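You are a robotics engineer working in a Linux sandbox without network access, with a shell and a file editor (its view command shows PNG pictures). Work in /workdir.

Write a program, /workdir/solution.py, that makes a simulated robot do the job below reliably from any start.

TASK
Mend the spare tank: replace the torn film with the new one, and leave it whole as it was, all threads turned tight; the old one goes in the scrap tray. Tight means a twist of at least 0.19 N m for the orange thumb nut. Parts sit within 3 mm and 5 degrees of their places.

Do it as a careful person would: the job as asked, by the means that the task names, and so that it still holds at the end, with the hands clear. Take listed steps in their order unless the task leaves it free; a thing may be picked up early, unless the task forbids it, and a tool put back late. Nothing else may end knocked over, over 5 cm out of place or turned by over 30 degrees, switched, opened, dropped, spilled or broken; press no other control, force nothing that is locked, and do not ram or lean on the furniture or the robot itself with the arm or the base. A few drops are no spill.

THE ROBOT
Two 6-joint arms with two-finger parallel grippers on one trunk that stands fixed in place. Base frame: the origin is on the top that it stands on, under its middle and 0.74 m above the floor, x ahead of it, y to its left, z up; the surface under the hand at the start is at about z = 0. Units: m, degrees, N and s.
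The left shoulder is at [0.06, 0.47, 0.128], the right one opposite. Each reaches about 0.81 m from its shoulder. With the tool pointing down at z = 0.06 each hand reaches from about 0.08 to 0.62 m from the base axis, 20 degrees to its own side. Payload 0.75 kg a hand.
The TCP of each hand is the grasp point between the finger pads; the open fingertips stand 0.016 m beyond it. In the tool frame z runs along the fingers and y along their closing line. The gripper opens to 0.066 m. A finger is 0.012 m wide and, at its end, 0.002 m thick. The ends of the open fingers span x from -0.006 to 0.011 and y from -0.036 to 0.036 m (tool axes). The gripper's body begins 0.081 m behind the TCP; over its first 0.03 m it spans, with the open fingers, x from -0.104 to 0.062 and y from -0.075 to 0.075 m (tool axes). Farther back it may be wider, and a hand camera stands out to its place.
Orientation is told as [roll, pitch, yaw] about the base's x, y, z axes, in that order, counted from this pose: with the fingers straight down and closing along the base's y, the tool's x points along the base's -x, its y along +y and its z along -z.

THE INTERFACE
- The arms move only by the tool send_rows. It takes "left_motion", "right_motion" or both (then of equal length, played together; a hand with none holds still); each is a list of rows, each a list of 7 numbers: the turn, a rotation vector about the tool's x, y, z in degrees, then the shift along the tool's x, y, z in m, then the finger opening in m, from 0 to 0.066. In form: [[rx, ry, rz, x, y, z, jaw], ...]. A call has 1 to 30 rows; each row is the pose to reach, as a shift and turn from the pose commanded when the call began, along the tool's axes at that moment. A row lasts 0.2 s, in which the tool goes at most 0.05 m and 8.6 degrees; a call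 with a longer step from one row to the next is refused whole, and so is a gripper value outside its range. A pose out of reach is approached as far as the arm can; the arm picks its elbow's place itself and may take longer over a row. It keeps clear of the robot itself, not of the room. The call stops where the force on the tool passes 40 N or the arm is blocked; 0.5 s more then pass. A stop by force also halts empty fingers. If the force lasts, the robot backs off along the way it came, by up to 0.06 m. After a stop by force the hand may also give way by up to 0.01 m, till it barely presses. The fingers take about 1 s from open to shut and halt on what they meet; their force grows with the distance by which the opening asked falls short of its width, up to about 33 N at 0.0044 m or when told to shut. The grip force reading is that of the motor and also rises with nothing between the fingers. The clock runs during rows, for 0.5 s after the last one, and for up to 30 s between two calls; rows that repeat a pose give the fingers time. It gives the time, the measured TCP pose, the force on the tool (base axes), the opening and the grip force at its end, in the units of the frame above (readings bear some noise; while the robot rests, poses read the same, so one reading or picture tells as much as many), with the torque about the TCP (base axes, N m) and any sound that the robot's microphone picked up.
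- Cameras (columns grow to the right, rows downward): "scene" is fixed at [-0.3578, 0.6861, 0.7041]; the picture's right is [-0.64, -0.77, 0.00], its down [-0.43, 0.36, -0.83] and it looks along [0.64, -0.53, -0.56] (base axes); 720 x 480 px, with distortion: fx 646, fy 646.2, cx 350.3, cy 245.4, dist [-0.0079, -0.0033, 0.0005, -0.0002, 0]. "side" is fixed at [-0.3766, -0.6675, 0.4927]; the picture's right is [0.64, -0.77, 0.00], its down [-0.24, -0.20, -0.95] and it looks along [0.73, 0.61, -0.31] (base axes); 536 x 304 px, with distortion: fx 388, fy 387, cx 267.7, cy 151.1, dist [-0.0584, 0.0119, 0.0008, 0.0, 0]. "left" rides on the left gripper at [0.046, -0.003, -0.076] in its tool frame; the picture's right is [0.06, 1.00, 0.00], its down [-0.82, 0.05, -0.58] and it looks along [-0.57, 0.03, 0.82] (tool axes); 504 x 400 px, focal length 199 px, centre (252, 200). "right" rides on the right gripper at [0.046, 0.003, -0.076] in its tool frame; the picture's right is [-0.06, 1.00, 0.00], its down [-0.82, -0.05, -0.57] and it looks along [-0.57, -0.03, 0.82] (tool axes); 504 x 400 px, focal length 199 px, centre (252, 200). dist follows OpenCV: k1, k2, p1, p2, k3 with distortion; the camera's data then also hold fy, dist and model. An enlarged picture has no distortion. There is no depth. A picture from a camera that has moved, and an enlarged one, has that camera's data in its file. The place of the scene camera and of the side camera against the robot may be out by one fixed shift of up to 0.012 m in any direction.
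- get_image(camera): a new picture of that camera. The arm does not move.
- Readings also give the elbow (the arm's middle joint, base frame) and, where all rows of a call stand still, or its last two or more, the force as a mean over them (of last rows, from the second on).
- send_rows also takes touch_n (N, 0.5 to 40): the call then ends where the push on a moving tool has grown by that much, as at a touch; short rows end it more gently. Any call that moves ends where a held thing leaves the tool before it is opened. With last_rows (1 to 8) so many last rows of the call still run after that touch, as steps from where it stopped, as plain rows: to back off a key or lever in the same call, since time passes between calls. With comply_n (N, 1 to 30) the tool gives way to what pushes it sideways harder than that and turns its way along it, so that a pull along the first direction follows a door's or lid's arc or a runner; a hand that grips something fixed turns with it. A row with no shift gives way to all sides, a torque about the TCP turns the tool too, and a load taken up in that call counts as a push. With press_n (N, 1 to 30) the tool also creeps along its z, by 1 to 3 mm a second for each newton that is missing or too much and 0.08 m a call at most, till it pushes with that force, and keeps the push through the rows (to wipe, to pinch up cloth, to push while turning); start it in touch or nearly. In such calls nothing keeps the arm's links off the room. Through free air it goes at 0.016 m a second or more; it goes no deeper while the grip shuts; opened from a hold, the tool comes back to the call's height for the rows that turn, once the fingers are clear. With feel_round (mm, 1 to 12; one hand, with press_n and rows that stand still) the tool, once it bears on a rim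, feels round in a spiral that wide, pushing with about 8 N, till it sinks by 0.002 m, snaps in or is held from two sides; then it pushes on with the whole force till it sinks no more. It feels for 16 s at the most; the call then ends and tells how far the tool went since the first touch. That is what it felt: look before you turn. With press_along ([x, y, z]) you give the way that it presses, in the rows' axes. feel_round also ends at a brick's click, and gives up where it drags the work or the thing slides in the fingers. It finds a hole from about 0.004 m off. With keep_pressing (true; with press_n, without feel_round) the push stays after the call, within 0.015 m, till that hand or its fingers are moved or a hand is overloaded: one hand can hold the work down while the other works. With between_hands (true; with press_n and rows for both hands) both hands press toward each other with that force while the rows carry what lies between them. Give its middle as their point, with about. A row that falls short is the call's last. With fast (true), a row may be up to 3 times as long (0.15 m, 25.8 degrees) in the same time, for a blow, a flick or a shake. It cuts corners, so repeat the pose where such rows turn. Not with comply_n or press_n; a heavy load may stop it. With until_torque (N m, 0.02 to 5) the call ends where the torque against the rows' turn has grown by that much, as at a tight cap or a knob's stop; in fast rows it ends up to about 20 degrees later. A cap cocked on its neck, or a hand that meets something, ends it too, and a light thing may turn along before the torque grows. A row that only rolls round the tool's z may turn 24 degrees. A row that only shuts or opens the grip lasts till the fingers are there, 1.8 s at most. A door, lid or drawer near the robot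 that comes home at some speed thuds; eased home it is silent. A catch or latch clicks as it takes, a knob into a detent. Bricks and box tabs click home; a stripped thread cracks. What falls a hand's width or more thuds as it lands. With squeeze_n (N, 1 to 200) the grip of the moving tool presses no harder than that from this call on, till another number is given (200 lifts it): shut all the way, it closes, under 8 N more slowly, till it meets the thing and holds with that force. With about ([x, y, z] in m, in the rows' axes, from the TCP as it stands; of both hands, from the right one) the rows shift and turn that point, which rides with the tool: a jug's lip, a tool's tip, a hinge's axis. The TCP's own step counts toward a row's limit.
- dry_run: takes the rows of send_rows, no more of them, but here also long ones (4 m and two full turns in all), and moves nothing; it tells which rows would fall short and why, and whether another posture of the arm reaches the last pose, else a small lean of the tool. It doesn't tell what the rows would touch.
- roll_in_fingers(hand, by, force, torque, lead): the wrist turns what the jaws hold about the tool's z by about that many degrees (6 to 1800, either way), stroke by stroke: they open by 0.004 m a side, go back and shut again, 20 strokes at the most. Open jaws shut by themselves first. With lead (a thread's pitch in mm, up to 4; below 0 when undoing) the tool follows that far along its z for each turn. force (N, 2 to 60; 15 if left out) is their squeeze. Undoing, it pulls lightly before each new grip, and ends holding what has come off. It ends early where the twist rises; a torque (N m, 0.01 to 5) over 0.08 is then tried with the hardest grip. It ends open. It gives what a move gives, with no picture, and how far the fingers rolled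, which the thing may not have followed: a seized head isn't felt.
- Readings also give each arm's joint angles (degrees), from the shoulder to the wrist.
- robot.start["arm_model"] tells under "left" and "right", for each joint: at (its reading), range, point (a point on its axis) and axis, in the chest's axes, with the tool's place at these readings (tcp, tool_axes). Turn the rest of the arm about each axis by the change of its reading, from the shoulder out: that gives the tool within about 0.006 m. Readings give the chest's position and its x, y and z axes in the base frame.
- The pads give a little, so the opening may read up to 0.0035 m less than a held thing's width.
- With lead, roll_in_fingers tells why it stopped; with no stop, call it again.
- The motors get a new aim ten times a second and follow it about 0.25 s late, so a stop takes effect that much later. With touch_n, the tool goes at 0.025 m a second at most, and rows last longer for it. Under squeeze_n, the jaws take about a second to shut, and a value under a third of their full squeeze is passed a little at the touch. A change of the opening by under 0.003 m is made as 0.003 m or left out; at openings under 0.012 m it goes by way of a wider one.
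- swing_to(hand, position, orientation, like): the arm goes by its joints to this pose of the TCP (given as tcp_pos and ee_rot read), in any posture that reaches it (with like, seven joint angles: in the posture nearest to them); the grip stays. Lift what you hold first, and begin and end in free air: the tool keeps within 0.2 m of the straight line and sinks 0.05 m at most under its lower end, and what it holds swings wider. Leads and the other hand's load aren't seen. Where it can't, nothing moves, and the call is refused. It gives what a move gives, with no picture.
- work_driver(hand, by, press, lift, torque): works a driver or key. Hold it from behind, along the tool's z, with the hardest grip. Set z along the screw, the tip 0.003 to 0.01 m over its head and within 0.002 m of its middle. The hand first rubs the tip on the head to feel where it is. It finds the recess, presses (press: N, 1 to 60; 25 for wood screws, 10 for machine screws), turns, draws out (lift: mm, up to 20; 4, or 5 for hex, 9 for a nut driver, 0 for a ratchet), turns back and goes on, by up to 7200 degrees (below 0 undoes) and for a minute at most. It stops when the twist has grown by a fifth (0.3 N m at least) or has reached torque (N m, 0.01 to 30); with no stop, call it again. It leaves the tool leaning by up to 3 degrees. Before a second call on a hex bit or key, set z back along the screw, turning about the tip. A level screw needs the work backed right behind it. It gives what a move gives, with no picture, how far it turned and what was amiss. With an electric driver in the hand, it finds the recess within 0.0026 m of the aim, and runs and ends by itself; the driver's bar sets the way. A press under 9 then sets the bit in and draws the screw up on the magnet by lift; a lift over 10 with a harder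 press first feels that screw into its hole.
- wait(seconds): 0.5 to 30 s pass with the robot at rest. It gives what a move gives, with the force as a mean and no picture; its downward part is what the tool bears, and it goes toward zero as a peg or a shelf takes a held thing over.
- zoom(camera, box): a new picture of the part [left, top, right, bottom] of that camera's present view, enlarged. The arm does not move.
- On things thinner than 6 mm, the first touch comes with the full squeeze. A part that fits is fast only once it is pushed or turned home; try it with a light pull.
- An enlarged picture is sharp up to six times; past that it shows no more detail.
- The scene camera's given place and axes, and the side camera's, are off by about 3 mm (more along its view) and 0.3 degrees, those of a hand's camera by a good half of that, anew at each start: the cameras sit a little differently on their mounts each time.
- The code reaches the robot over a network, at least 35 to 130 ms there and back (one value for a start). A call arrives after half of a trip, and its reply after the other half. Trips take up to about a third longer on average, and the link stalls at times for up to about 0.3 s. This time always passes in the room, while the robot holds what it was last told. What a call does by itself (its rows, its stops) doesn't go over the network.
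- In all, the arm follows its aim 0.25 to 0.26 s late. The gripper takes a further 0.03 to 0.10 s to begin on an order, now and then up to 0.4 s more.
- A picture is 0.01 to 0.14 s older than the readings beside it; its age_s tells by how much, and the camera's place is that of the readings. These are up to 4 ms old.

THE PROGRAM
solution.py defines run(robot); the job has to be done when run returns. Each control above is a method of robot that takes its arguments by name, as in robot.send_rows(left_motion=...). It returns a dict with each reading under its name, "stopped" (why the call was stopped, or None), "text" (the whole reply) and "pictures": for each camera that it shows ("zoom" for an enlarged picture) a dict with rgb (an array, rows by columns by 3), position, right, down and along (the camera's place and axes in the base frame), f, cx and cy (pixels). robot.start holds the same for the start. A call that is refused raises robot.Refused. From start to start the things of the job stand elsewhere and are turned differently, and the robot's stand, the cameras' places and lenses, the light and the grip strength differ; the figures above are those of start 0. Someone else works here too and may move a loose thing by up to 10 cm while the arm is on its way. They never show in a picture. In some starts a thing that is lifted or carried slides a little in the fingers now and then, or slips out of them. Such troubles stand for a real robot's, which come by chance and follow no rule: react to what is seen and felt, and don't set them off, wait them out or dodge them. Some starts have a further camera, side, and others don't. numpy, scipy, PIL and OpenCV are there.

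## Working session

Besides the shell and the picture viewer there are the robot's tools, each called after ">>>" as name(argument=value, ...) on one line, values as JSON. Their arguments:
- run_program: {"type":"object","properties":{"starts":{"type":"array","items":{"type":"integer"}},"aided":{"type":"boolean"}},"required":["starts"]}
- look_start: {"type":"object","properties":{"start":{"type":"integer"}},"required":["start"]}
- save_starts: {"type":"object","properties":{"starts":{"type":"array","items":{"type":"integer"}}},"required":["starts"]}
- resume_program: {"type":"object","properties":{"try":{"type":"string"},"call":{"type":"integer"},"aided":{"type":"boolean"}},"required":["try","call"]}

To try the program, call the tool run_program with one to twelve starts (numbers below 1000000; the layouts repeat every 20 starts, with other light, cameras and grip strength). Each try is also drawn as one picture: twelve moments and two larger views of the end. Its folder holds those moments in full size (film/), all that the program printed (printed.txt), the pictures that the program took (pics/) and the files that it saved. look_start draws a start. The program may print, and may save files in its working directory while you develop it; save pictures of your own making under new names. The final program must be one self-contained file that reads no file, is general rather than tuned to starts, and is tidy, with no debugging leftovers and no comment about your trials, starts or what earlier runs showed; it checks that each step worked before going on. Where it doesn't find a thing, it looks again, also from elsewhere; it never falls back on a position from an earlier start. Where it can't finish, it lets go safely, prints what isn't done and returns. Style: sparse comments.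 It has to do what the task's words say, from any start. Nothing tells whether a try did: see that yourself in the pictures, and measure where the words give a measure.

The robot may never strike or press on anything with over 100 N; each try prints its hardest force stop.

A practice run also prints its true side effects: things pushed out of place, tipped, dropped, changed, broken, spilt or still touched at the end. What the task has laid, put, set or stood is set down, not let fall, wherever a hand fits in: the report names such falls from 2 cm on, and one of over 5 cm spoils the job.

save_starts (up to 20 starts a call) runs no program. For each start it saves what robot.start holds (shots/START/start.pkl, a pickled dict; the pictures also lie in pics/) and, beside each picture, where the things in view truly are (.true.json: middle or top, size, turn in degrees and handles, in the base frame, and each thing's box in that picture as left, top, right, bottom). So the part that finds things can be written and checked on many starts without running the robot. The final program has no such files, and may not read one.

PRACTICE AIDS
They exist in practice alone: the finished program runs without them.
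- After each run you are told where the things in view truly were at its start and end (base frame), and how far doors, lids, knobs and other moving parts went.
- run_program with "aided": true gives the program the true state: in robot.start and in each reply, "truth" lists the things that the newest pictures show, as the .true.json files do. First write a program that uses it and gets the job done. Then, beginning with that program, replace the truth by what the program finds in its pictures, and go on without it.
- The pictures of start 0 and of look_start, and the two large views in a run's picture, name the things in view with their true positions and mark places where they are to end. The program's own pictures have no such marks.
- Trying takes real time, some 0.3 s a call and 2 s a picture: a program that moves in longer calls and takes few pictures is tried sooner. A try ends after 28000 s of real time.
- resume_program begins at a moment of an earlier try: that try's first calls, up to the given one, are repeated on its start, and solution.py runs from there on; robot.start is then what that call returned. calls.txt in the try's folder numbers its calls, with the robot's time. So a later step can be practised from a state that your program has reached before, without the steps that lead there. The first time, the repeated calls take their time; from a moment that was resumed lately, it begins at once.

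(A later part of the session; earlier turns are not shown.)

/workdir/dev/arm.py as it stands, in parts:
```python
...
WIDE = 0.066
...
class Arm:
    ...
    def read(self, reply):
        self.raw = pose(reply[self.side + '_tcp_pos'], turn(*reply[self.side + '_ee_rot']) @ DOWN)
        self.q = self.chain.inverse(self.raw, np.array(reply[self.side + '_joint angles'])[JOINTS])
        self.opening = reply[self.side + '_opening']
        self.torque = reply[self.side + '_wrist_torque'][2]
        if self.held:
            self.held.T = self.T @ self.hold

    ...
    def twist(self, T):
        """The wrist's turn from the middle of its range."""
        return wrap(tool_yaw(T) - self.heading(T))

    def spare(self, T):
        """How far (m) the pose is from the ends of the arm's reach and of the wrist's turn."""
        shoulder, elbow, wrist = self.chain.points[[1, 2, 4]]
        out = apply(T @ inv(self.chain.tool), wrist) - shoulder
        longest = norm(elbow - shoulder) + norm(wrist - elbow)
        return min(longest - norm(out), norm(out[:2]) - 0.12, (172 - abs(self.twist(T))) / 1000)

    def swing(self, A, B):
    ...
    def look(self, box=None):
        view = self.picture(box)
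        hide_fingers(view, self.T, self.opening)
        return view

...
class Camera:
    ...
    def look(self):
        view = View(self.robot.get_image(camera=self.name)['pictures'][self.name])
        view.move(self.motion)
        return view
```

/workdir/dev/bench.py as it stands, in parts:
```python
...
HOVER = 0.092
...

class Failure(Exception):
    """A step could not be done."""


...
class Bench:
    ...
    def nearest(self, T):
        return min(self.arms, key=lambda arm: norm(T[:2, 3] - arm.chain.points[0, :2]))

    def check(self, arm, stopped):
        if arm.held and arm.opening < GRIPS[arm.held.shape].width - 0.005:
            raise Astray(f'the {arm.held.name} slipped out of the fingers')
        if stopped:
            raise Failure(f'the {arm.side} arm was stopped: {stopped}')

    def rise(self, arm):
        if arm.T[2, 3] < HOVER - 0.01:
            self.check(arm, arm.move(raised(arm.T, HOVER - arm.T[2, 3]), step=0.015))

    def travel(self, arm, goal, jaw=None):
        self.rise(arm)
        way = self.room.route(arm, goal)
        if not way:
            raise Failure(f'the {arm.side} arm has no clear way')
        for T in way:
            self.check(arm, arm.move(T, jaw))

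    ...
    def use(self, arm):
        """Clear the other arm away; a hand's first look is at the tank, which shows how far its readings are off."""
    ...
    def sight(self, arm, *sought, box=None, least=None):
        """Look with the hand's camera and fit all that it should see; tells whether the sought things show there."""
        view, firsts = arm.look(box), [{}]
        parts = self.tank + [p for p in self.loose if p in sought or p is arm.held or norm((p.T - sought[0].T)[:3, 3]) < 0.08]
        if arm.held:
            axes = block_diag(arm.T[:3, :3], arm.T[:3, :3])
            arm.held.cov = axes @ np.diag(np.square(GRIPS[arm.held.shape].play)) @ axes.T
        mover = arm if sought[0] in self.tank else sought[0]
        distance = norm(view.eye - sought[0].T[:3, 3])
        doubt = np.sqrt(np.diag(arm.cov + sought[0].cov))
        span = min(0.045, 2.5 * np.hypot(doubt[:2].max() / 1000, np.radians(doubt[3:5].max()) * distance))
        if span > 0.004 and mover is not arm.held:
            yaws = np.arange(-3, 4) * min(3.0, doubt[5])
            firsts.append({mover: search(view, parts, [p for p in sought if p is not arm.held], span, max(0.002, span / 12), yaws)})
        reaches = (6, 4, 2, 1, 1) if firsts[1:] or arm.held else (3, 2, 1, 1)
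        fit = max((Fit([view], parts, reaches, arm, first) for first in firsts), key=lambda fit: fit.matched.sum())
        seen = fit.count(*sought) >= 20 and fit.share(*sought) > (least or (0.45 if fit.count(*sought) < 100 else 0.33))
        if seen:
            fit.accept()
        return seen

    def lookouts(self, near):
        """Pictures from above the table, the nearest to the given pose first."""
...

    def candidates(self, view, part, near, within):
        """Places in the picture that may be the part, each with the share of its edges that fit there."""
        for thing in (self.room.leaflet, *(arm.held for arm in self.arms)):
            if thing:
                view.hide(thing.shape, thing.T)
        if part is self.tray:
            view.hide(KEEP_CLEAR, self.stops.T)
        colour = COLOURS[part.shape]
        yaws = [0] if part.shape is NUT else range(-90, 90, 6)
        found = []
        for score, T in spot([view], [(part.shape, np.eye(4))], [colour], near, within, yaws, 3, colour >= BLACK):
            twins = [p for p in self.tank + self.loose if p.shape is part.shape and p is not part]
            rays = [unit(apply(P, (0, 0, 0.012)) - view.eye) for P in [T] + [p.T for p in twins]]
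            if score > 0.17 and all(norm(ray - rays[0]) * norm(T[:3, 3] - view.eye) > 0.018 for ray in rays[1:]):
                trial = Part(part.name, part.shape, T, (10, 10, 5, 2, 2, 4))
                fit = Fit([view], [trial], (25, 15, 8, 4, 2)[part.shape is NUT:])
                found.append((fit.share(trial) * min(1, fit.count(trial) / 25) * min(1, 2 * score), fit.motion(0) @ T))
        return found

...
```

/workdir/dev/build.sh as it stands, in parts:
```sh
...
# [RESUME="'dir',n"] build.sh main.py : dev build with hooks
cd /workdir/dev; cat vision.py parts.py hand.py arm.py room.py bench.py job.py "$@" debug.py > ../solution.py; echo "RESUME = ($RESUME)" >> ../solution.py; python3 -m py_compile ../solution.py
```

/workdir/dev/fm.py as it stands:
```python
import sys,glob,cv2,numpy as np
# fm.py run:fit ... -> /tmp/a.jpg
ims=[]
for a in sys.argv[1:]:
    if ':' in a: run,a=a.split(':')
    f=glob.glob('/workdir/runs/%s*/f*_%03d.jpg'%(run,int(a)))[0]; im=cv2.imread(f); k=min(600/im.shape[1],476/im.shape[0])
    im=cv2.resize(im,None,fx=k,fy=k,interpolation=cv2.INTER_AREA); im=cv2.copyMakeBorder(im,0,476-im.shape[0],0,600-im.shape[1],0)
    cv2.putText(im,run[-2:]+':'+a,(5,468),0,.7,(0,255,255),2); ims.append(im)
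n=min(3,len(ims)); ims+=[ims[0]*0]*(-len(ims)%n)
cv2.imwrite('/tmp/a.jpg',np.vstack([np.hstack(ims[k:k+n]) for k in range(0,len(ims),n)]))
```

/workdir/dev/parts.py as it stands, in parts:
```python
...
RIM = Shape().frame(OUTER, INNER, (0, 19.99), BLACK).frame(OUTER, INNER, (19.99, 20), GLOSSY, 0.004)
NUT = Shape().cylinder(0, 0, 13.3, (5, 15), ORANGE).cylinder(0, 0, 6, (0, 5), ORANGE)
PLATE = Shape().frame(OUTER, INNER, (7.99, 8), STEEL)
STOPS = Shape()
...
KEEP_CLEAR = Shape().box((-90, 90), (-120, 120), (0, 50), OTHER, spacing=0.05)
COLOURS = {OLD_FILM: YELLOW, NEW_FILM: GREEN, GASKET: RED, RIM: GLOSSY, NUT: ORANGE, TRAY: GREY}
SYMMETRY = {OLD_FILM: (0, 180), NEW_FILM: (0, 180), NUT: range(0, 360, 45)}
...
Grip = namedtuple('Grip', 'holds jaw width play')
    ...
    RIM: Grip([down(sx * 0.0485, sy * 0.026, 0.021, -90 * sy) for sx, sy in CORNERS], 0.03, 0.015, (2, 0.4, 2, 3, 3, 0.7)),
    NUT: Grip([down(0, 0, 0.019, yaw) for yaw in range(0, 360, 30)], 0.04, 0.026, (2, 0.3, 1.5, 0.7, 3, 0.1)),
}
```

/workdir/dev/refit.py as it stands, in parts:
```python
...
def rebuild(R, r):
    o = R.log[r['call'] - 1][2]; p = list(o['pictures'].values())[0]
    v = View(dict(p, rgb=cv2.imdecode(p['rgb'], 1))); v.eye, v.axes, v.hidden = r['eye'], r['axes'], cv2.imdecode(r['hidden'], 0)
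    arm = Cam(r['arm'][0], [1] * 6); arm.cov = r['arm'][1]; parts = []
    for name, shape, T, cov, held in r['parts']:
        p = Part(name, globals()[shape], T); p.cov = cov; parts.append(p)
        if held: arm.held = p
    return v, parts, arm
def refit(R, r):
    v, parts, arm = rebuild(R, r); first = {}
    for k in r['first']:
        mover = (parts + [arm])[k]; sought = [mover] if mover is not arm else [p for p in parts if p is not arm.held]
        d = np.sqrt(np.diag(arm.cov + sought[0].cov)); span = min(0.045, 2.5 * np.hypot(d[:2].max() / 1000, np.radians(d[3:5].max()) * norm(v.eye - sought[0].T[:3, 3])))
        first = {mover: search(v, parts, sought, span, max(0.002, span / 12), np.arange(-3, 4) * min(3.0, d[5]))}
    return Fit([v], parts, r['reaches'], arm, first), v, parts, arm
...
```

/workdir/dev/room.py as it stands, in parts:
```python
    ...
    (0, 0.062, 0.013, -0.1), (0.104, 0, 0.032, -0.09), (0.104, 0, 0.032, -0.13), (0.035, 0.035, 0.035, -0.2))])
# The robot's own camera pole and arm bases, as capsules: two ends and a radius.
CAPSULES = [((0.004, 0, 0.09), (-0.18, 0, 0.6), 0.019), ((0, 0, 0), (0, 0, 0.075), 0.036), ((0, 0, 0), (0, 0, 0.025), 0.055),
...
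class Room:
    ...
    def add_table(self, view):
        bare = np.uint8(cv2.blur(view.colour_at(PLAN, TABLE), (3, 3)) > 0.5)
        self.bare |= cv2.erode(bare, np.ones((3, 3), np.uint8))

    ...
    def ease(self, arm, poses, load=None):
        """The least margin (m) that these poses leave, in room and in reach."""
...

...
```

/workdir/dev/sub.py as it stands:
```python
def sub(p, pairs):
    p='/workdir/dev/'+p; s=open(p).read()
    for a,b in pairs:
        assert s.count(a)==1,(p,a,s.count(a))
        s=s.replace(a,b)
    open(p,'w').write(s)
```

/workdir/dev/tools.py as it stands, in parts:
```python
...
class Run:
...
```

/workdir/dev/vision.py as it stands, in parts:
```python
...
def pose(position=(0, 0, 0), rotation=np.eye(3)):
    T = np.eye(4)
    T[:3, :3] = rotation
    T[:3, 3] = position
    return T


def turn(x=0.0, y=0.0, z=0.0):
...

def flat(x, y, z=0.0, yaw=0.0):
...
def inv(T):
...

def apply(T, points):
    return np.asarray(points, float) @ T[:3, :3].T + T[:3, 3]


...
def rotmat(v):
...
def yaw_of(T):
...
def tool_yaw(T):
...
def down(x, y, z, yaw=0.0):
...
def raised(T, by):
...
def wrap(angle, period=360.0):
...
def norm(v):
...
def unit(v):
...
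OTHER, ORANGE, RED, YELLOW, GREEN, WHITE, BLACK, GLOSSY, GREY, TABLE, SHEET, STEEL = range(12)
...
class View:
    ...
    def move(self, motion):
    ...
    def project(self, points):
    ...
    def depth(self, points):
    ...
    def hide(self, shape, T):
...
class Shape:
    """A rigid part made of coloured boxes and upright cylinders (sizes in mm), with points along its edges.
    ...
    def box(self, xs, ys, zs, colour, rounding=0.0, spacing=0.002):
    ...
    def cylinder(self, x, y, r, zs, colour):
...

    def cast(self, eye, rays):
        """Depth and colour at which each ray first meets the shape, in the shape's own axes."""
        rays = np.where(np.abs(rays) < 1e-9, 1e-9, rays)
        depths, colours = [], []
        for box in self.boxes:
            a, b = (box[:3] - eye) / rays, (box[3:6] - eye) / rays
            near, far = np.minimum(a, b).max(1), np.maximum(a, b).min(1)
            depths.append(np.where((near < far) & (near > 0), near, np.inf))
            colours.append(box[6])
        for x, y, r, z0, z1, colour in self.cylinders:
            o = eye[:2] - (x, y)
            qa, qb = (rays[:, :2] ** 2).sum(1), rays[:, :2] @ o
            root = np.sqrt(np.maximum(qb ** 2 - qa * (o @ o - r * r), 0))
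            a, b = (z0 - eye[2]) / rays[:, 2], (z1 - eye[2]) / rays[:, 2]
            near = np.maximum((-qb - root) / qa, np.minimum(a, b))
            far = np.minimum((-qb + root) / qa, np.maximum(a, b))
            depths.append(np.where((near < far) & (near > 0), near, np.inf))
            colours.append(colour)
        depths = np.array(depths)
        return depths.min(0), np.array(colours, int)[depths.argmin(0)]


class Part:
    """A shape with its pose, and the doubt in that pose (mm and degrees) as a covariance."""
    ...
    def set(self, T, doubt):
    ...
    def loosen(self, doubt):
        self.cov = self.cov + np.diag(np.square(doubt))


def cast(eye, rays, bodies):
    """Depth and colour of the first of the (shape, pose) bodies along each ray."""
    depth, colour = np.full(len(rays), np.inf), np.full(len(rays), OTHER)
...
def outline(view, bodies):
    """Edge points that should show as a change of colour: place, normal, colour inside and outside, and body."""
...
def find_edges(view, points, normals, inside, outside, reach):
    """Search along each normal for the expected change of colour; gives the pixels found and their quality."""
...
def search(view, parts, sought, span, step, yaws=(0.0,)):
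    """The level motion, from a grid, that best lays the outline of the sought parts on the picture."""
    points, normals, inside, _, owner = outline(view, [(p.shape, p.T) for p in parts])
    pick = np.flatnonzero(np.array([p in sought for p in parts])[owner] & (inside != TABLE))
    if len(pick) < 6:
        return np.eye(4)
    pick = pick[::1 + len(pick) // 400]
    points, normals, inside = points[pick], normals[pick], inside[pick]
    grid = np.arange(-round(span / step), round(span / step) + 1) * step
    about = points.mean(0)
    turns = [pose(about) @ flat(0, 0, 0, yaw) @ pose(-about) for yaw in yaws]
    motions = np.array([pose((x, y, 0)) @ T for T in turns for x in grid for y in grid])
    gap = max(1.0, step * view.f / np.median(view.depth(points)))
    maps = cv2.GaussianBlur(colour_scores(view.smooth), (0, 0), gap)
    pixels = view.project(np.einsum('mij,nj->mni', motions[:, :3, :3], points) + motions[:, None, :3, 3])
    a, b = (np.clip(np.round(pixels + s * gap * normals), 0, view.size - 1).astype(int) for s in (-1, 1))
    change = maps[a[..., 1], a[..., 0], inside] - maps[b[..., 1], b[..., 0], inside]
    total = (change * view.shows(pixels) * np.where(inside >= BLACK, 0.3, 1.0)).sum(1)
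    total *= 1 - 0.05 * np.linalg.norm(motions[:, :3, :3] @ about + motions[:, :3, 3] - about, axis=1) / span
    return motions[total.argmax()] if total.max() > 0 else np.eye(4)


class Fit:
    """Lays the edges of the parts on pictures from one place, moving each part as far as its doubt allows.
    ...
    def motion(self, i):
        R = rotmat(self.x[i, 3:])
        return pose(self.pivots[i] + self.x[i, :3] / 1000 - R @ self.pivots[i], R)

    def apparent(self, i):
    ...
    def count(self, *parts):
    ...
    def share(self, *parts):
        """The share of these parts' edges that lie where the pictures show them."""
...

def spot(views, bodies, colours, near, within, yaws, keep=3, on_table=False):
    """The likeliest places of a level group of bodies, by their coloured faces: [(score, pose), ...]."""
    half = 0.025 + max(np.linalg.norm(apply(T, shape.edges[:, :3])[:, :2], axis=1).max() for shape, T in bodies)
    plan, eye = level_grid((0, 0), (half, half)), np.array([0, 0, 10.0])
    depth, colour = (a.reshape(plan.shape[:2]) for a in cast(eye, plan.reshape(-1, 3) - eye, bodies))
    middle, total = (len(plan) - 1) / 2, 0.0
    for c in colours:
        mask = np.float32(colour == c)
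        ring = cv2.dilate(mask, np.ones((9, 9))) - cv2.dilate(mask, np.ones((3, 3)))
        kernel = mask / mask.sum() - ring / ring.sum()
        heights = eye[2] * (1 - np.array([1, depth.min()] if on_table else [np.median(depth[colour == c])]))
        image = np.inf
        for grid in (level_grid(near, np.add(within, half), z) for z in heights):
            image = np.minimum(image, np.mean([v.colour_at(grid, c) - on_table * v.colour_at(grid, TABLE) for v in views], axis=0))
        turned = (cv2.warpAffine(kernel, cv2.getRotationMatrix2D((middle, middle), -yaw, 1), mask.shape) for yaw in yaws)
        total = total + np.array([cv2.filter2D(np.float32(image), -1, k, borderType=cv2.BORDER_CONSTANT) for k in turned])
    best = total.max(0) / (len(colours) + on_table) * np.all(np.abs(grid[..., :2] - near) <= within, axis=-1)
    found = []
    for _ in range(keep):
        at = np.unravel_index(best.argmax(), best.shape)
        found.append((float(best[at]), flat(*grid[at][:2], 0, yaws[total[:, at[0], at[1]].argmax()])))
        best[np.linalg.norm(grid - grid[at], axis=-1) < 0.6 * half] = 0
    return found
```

```bash
cd /workdir; python3 dev/fm.py 018_start62:102 109 018_start66:98 018_start63:189 018_start62:117 018_start62:112
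```

```text
(no output)
```

View /tmp/a.jpg

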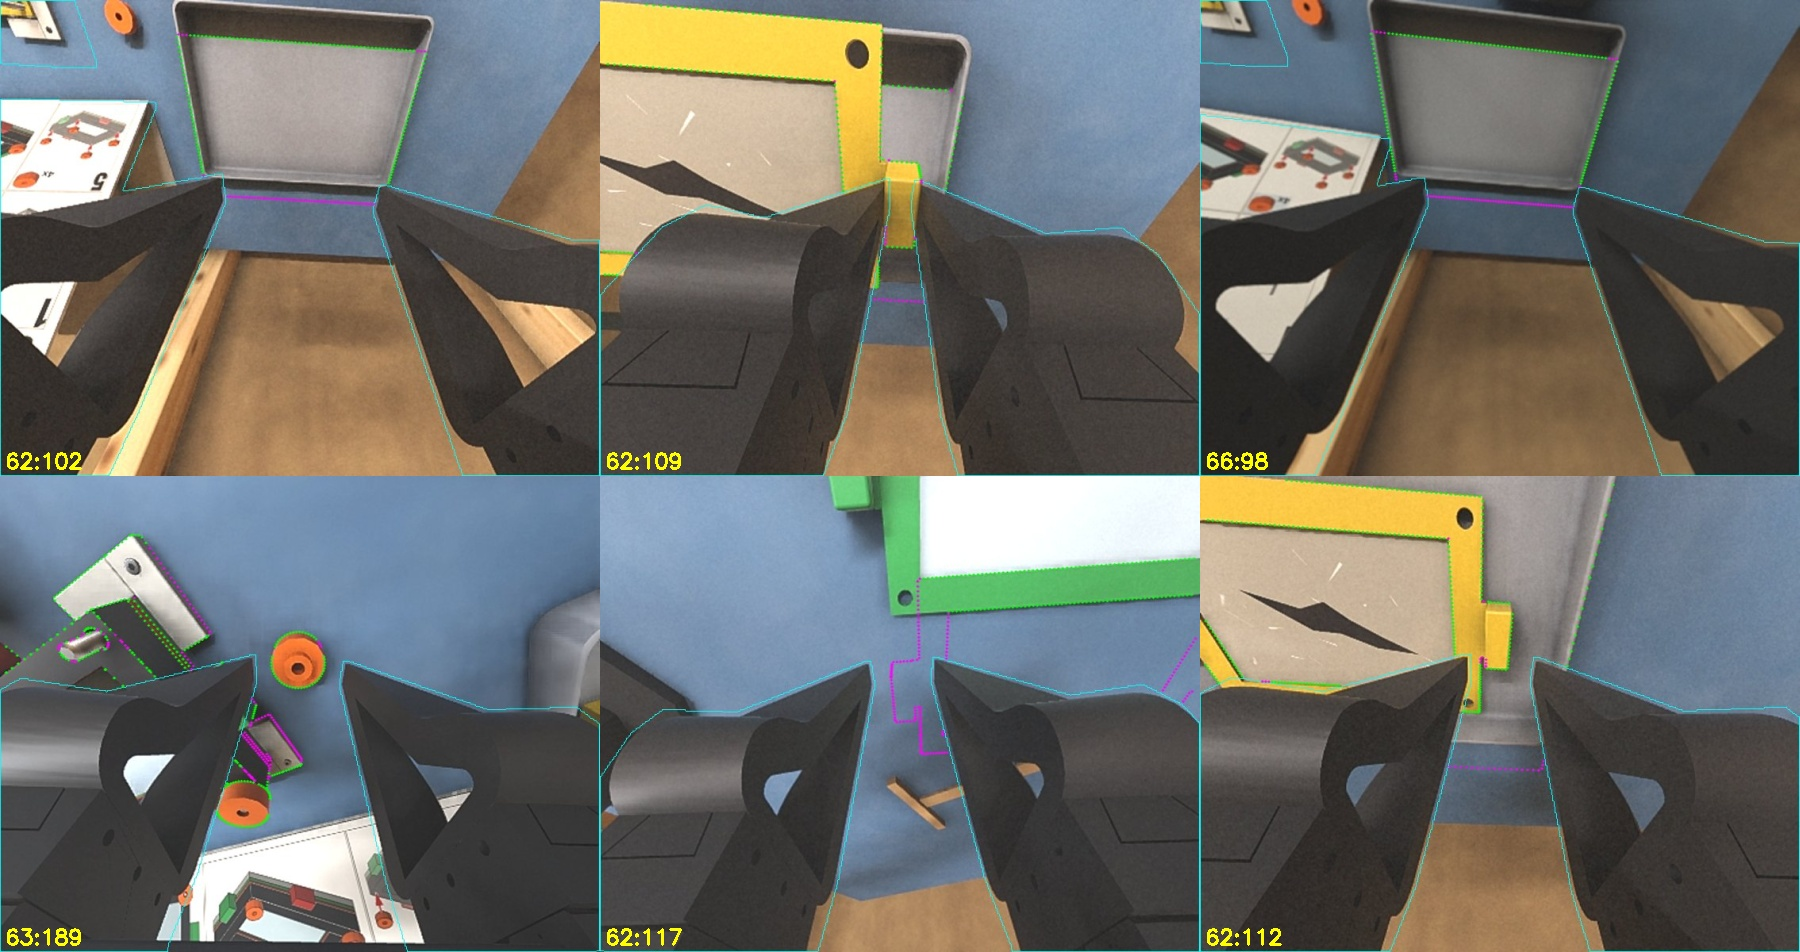

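```bash
cd /workdir; cp -r dev old/dev_018; python3 - <<'E'
exec(open('/workdir/dev/sub.py').read())
sub('vision.py',[("""    def cast(self, eye, rays):
""","""    def gap(self, points):
        \"\"\"How near the points come to the shape, in its own axes.\"\"\"
        outside = [np.maximum(box[:3] - points, points - box[3:6]) for box in self.boxes]
        for x, y, r, z0, z1, _ in self.cylinders:
            outside.append(np.c_[np.linalg.norm(points[:, :2] - (x, y), axis=1) - r, z0 - points[:, 2], points[:, 2] - z1])
        return np.linalg.norm(np.maximum(outside, 0), axis=-1).min()

    def cast(self, eye, rays):
"""),
("""        heights = eye[2] * (1 - np.array([1, depth.min()] if on_table else [np.median(depth[colour == c])]))
""","""        heights = floor + eye[2] * (1 - np.array([1, depth.min()] if on_table else [np.median(depth[colour == c])]))
"""),
("keep=3, on_table=False):","keep=3, on_table=False, floor=0.0):"),
("flat(*grid[at][:2], 0, yaws[","flat(*grid[at][:2], floor, yaws["),
("""def apply(T, points):""","""def about(point, rotation):
    return pose(point) @ pose(rotation=rotation) @ pose(np.negative(point))


def apply(T, points):"""),
("""    about = points.mean(0)
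    turns = [pose(about) @ flat(0, 0, 0, yaw) @ pose(-about) for yaw in yaws]
""","""    middle = points.mean(0)
    turns = [about(middle, turn(z=yaw)) for yaw in yaws]
"""),
("@ about + motions[:, :3, 3] - about, axis=1)","@ middle + motions[:, :3, 3] - middle, axis=1)"),
("""        R = rotmat(self.x[i, 3:])
        return pose(self.pivots[i] + self.x[i, :3] / 1000 - R @ self.pivots[i], R)
""","""        return pose(self.x[i, :3] / 1000) @ about(self.pivots[i], rotmat(self.x[i, 3:]))
"""),
])
sub('parts.py',[("cylinder(0, 0, 6, (0, 5), ORANGE)\n","cylinder(0, 0, 6, (0, 5), ORANGE).cylinder(0, 0, 3.2, (-0.01, 15.01), STEEL)\n"),
("COLOURS = {","GROUND = Shape().box((-2000, 2000), (-2000, 2000), (-10, 0), TABLE, spacing=9)\nCOLOURS = {"),
("""    NUT: Grip([down(0, 0, 0.019, yaw) for yaw in range(0, 360, 30)], 0.04, 0.026, (2, 0.3, 1.5, 0.7, 3, 0.1)),
}
""","""    NUT: Grip([down(0, 0, 0.019, yaw) for yaw in range(0, 360, 30)], 0.04, 0.026, (2, 0.3, 1.5, 0.7, 3, 0.1)),
}
KNOB = np.array([0, 0, 0.01])


def nut_resting(tilt):
    \"\"\"A nut on the table with its top leaning toward x and its knob's middle over the origin.\"\"\"
    s, c = np.sin(np.radians(tilt)), np.cos(np.radians(tilt))
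    return pose((0, 0, max(0.0133 * s + 0.005 * abs(c), 0.006 * s + 0.01 * c)), turn(y=tilt)) @ pose(-KNOB)
""")])
sub('arm.py',[("""        \"\"\"How far (m) the pose is from the ends of the arm's reach and of the wrist's turn.\"\"\"
        shoulder, elbow, wrist = self.chain.points[[1, 2, 4]]
        out = apply(T @ inv(self.chain.tool), wrist) - shoulder
        longest = norm(elbow - shoulder) + norm(wrist - elbow)
        return min(longest - norm(out), norm(out[:2]) - 0.12, (172 - abs(self.twist(T))) / 1000)
""","""        \"\"\"How far the pose is from the ends of the arm's reach (m) and of the wrist's bend and turn.\"\"\"
        shoulder, elbow, wrist = self.chain.points[[1, 2, 4]]
        out = apply(T @ inv(self.chain.tool), wrist) - shoulder
        upper, fore, span, level = norm(elbow - shoulder), norm(wrist - elbow), norm(out), norm(out[:2])
        slope = np.arctan2(out[2], level) - np.arccos(np.clip((fore ** 2 + span ** 2 - upper ** 2) / (2 * fore * span), -1, 1))
        bend = np.degrees(np.arccos(np.clip(np.r_[unit(out[:2]) * np.cos(slope), np.sin(slope)] @ T[:3, 2], -1, 1)))
        near = min(level, norm(T[:2, 3] - shoulder[:2]))
        return min(upper + fore - span, near - 0.16, (bend - 25) / 300, (122 - bend) / 300, (172 - abs(self.twist(T))) / 1000)
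""")])
sub('room.py',[("# The robot's own camera pole","""

def blades(opening):
    \"\"\"Points on the ends of both fingers.\"\"\"
    return np.array([(x, side * (opening / 2 + y), 0.016 - h) for h in (0, 0.008, 0.016, 0.028) for side in (-1, 1)
                     for x in np.linspace(-0.003 - 0.37 * h, 0.009 + 0.21 * h, 4) for y in (0, 0.002 + 0.42 * h)])


# The robot's own camera pole""")])

s=open('dev/bench.py').read()
s=s[:s.index("    def candidates(self, view, part")]+'''    def others(self, part):
        return [p for p in self.tank + self.loose if p is not part]

    def candidates(self, view, part, near, within, floors=(0.0,)):
        """Places in the picture that may be the part, the likeliest first: [(likeness, pose), ...]."""
        for thing in (self.room.leaflet, *(arm.held for arm in self.arms)):
            if thing:
                view.hide(thing.shape, thing.T)
        body, colour = [(part.shape, np.eye(4))], COLOURS[part.shape]
        if part.shape is NUT:
            twins = [p.T for p in self.others(part) if p.shape is NUT]
            for T in twins:
                view.hide(NUT, T)
            return [(score, T) for score, T in spot([view], body, [colour], near, within, [0]) if score > 0.25]
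        if part is self.tray:
            view.hide(KEEP_CLEAR, self.stops.T)
        found = []
        for floor in floors:
            for score, T in spot([view], body, [colour], near, within, range(-90, 90, 6), 2, colour >= BLACK, floor):
                if score > 0.17:
                    likeness, T = best_fit(view, part, [T], (10, 10, 5, 2, 2, 4), (25, 15, 8, 4, 2))
                    found.append((likeness * min(1, 2 * score), T))
        return sorted(found, key=lambda c: -c[0])

    def find(self, part):
        """Look for a loose thing, in the fixed cameras and then from above, and make sure of it from close by."""
        known = part in self.loose
        if known and self.confirm(part, part.T):
            return
        at_hand = [camera.look() for camera in self.cameras] + [arm.look() for arm in self.arms]
        tried = []
        for views in chain([at_hand], ([view] for view in self.lookouts(part.T))):
            found = [c for view in views for c in self.candidates(view, part, (0.25, 0), (0.4, 0.68))]
            found.sort(key=lambda c: known * norm((c[1] - part.T)[:2, 3]) - c[0])
            for likeness, T in found[:3]:
                if likeness > 0.2 and sum(norm((T - other)[:2, 3]) < 0.04 for other in tried) < 1 + (likeness > 0.5):
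                    tried.append(T)
                    if self.confirm(part, T):
                        self.loose += [part] * (not known)
                        return
        raise Failure(f'the {part.name} was not found')

    def go_over(self, T, height):
        """Bring a hand's camera over a place; gives that arm, or None."""
        arm = next((arm for arm in self.arms if arm.held), self.nearest(T))
        load = arm.held and (arm.held.shape, arm.hold)
        yaws = sorted(yaw_of(T) + np.array([0, 180]), key=lambda yaw: abs(wrap(yaw - tool_yaw(arm.T))))
        for back, yaw, z in product((0.04 if load else 0.012, 0.08), yaws + [yaw + 90 for yaw in yaws], (height, 0.29)):
            goal = down(*T[:2, 3], z, yaw) @ flat(back, 0)
            if self.room.ease(arm, [goal], load) > 0.015:
                self.use(arm)
                self.travel(arm, goal, None if load else WIDE)
                return arm
        return None

    def confirm(self, part, T):
        """Look from above for the part near a pose, and take its pose in all six ways from there."""
        nut, height = part.shape is NUT, 0.27 if part is self.tray else 0.22
        floors = (0.0,) if part is self.tray or part not in self.loose else (0.0, 0.022, 0.045)
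        likeness = 0.0
        for _ in range(3):
            arm = self.go_over(T, height)
            if not arm:
                break
            view, before = arm.look(), T
            if not arm.held:
                self.room.add_table(view)
            found = self.candidates(view, part, T[:2, 3], (0.14, 0.14), floors)
            if not found:
                return False
            T = found[0][1]
            if nut and height > 0.2:
                T, height = flat(*self.nut_guesses(view, part, T)[0][:2, 3]), 0.115
                continue
            if nut:
                middle = np.clip(view.project(apply(T, KNOB)), 42, view.size - 43)
                view = arm.look(np.r_[middle - 42, middle + 42])
                likeness, T = best_fit(view, part, self.nut_guesses(view, part, T), (5, 5, 5, 8, 8, 8), (6, 4, 2, 1, 1))
            elif part is self.tray:
                guesses = [T @ flat(x, y) for x, y in product((0, -0.02, 0.02), repeat=2)]
                likeness, T = best_fit(view, part, guesses, (10, 10, 3, 1, 1, 4), (15, 8, 4, 2))
            else:
                leans = [turn(x=x, y=y) for x, y in ((0, 0), (-14, 0), (14, 0), (0, -18), (0, 18))]
                guesses = [P @ pose(rotation=R) for _, P in found[:2] for R in leans[:1 if found[0][0] > 0.85 else 5]]
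                likeness, T = best_fit(view, part, guesses, (10, 10, 10, 6, 6, 4), (20, 12, 8, 4, 2, 1))
            if likeness > 0.7 or norm((T - before)[:2, 3]) < 0.02:
                break
        if likeness > 0.5:
            part.set(T @ flat(0, 0, 0, 180 * (abs(wrap(yaw_of(T) - yaw_of(part.T))) > 90)), (3, 3, 3, 2, 2, 2))
        return likeness > 0.5

    def nut_guesses(self, view, nut, T):
        """The ways in which a nut can rest on whatever lies in its line of sight."""
        ray = apply(T, KNOB) - view.eye
        bodies = [(p.shape, p.T) for p in self.others(nut)] + [(GROUND, np.eye(4))]
        guesses = []
        for tilt, step in ((0, 360), (180, 360), (34, 45), (90, 30)):
            eye = view.eye - apply(nut_resting(tilt), KNOB)
            foot = eye + cast(eye, ray[None], bodies)[0][0] * ray
            guesses += [flat(*foot, yaw) @ nut_resting(tilt) for yaw in range(0, 360, step)]
        return guesses
'''
s=s.replace('''class Failure(Exception):''','''def best_fit(view, part, guesses, doubt, reaches):
    """How well the part's edges fit the picture from the best of several first guesses, and its pose there."""
    found = []
    for T in guesses:
        trial = Part(part.name, part.shape, T, doubt)
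        fit = Fit([view], [trial], reaches)
        found.append((fit.count(trial) / (fit.expected[0] + 8), fit.motion(0) @ T))
    return max(found, key=lambda c: c[0])


class Failure(Exception):''')
open('dev/bench.py','w').write(s)
sub('bench.py',[("""        if arm.T[2, 3] < HOVER - 0.01:
            self.check(arm, arm.move(raised(arm.T, HOVER - arm.T[2, 3]), step=0.015))
""","""        by = HOVER - arm.T[2, 3]
        if arm.held:
            by = max(by, HOVER - 0.022 - arm.held.lowest())
        if by > 0.01:
            self.check(arm, arm.move(raised(arm.T, by), step=0.015))
"""),
("""        seen = fit.count(*sought) >= 20""","""        if arm.held and fit.share(arm.held) < 0.55:
            fit = max(fit, Fit([view], parts, (20, 12) + reaches, arm), key=lambda fit: fit.matched.sum())
        seen = fit.count(*sought) >= 20"""),
])
sub('vision.py',[("""        self.cov = self.cov + np.diag(np.square(doubt))
""","""        self.cov = self.cov + np.diag(np.square(doubt))

    def lowest(self):
        return apply(self.T, self.shape.edges[:, :3])[:, 2].min()
""")])
E
cat > dev/t17.py <<'E'
exec(open('/workdir/dev/refit.py').read().split("if __name__")[0])
# hole radius and its matching on recorded close-ups
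res={}
for r_ in (2.9,3.05,3.2,3.35,3.5):
  HOLE=Shape().cylinder(0,0,13.3,(5,15),ORANGE).cylinder(0,0,6,(0,5),ORANGE).cylinder(0,0,r_,(-.01,15.01),STEEL); out=[]
  for run in ['018_start61','018_start64','018_start70']:
    R=Run(run)
    for r in pickle.load(open('/workdir/runs/%s/fits.pkl'%run,'rb'))[::5]:
        if r['who']=='<genexpr>' and r['arm'] and R.log[r['call']-1][0]=='zoom':
            v,parts,arm=rebuild(R,r); i=max((i for i,p in enumerate(parts) if p.name=='nut'),key=lambda i:r['matched'][i])
            t=Part('',HOLE,parts[i].T,(3,3,3,2,2,.1)); f=Fit([v],[t],(4,2,1,1)); T=f.motion(0)@t.T
            P,N,a,b,_=outline(v,[(HOLE,T)]); k=np.linalg.norm(apply(inv(T),P)[:,:2],axis=1)<.004
            seen,q=find_edges(v,P[k],N[k],a[k],b[k],5); e=((seen-v.project(P[k]))*N[k]).sum(1)/(v.f/1000/v.depth(P[k]))
            out.append((f.share(t),(q>.25).mean(),np.median(e[q>.25]) if (q>.25).any() else 0))
  print(r_,len(out),np.quantile(out,[.1,.5],axis=0).round(2).tolist())
E
python3 dev/t17.py
```

```text
2.9 45 [[0.69, 0.4, -0.39], [0.75, 0.65, -0.31]]
3.05 45 [[0.73, 0.38, -0.23], [0.8, 0.65, -0.16]]
3.2 45 [[0.73, 0.32, -0.09], [0.8, 0.58, -0.04]]
3.35 45 [[0.72, 0.31, 0.0], [0.8, 0.58, 0.02]]
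3.5 45 [[0.73, 0.31, 0.06], [0.79, 0.58, 0.11]]
```

```bash
cd /workdir; ls; ls dev; wc -l dev/*.py | tail -50; cat dev/build.sh
```

```text
__pycache__
dev
old
pics
runs
shots
solution.py
start0
tab.py
arm.py
bench.py
build.sh
debug.py
ev.py
exp6.py
exp7.py
exp8.py
exp9.py
fm.py
hand.py
job.py
lg.sh
mont.py
parts.py
refit.py
replay.py
room.py
sub.py
t1.py
t10.py
t11.py
t12.py
t13.py
t14.py
t15.py
t16.py
t17.py
t2.py
t3.py
t4.py
t5.py
t6.py
t9.py
tools.py
vision.py
   241 dev/arm.py
   282 dev/bench.py
   101 dev/debug.py
    23 dev/ev.py
    13 dev/exp6.py
    14 dev/exp7.py
    47 dev/exp8.py
     9 dev/exp9.py
    10 dev/fm.py
    35 dev/hand.py
   326 dev/job.py
    14 dev/mont.py
    55 dev/parts.py
    41 dev/refit.py
    19 dev/replay.py
    94 dev/room.py
     6 dev/sub.py
    33 dev/t1.py
     9 dev/t10.py
    11 dev/t11.py
    38 dev/t12.py
     9 dev/t13.py
    25 dev/t14.py
    15 dev/t15.py
    16 dev/t16.py
    15 dev/t17.py
    27 dev/t2.py
    12 dev/t3.py
    27 dev/t4.py
     8 dev/t5.py
    19 dev/t6.py
    25 dev/t9.py
    53 dev/tools.py
   462 dev/vision.py
  2134 total
#!/bin/bash
# [RESUME="'dir',n"] build.sh main.py : dev build with hooks
cd /workdir/dev; cat vision.py parts.py hand.py arm.py room.py bench.py job.py "$@" debug.py > ../solution.py; echo "RESUME = ($RESUME)" >> ../solution.py; python3 -m py_compile ../solution.py
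```

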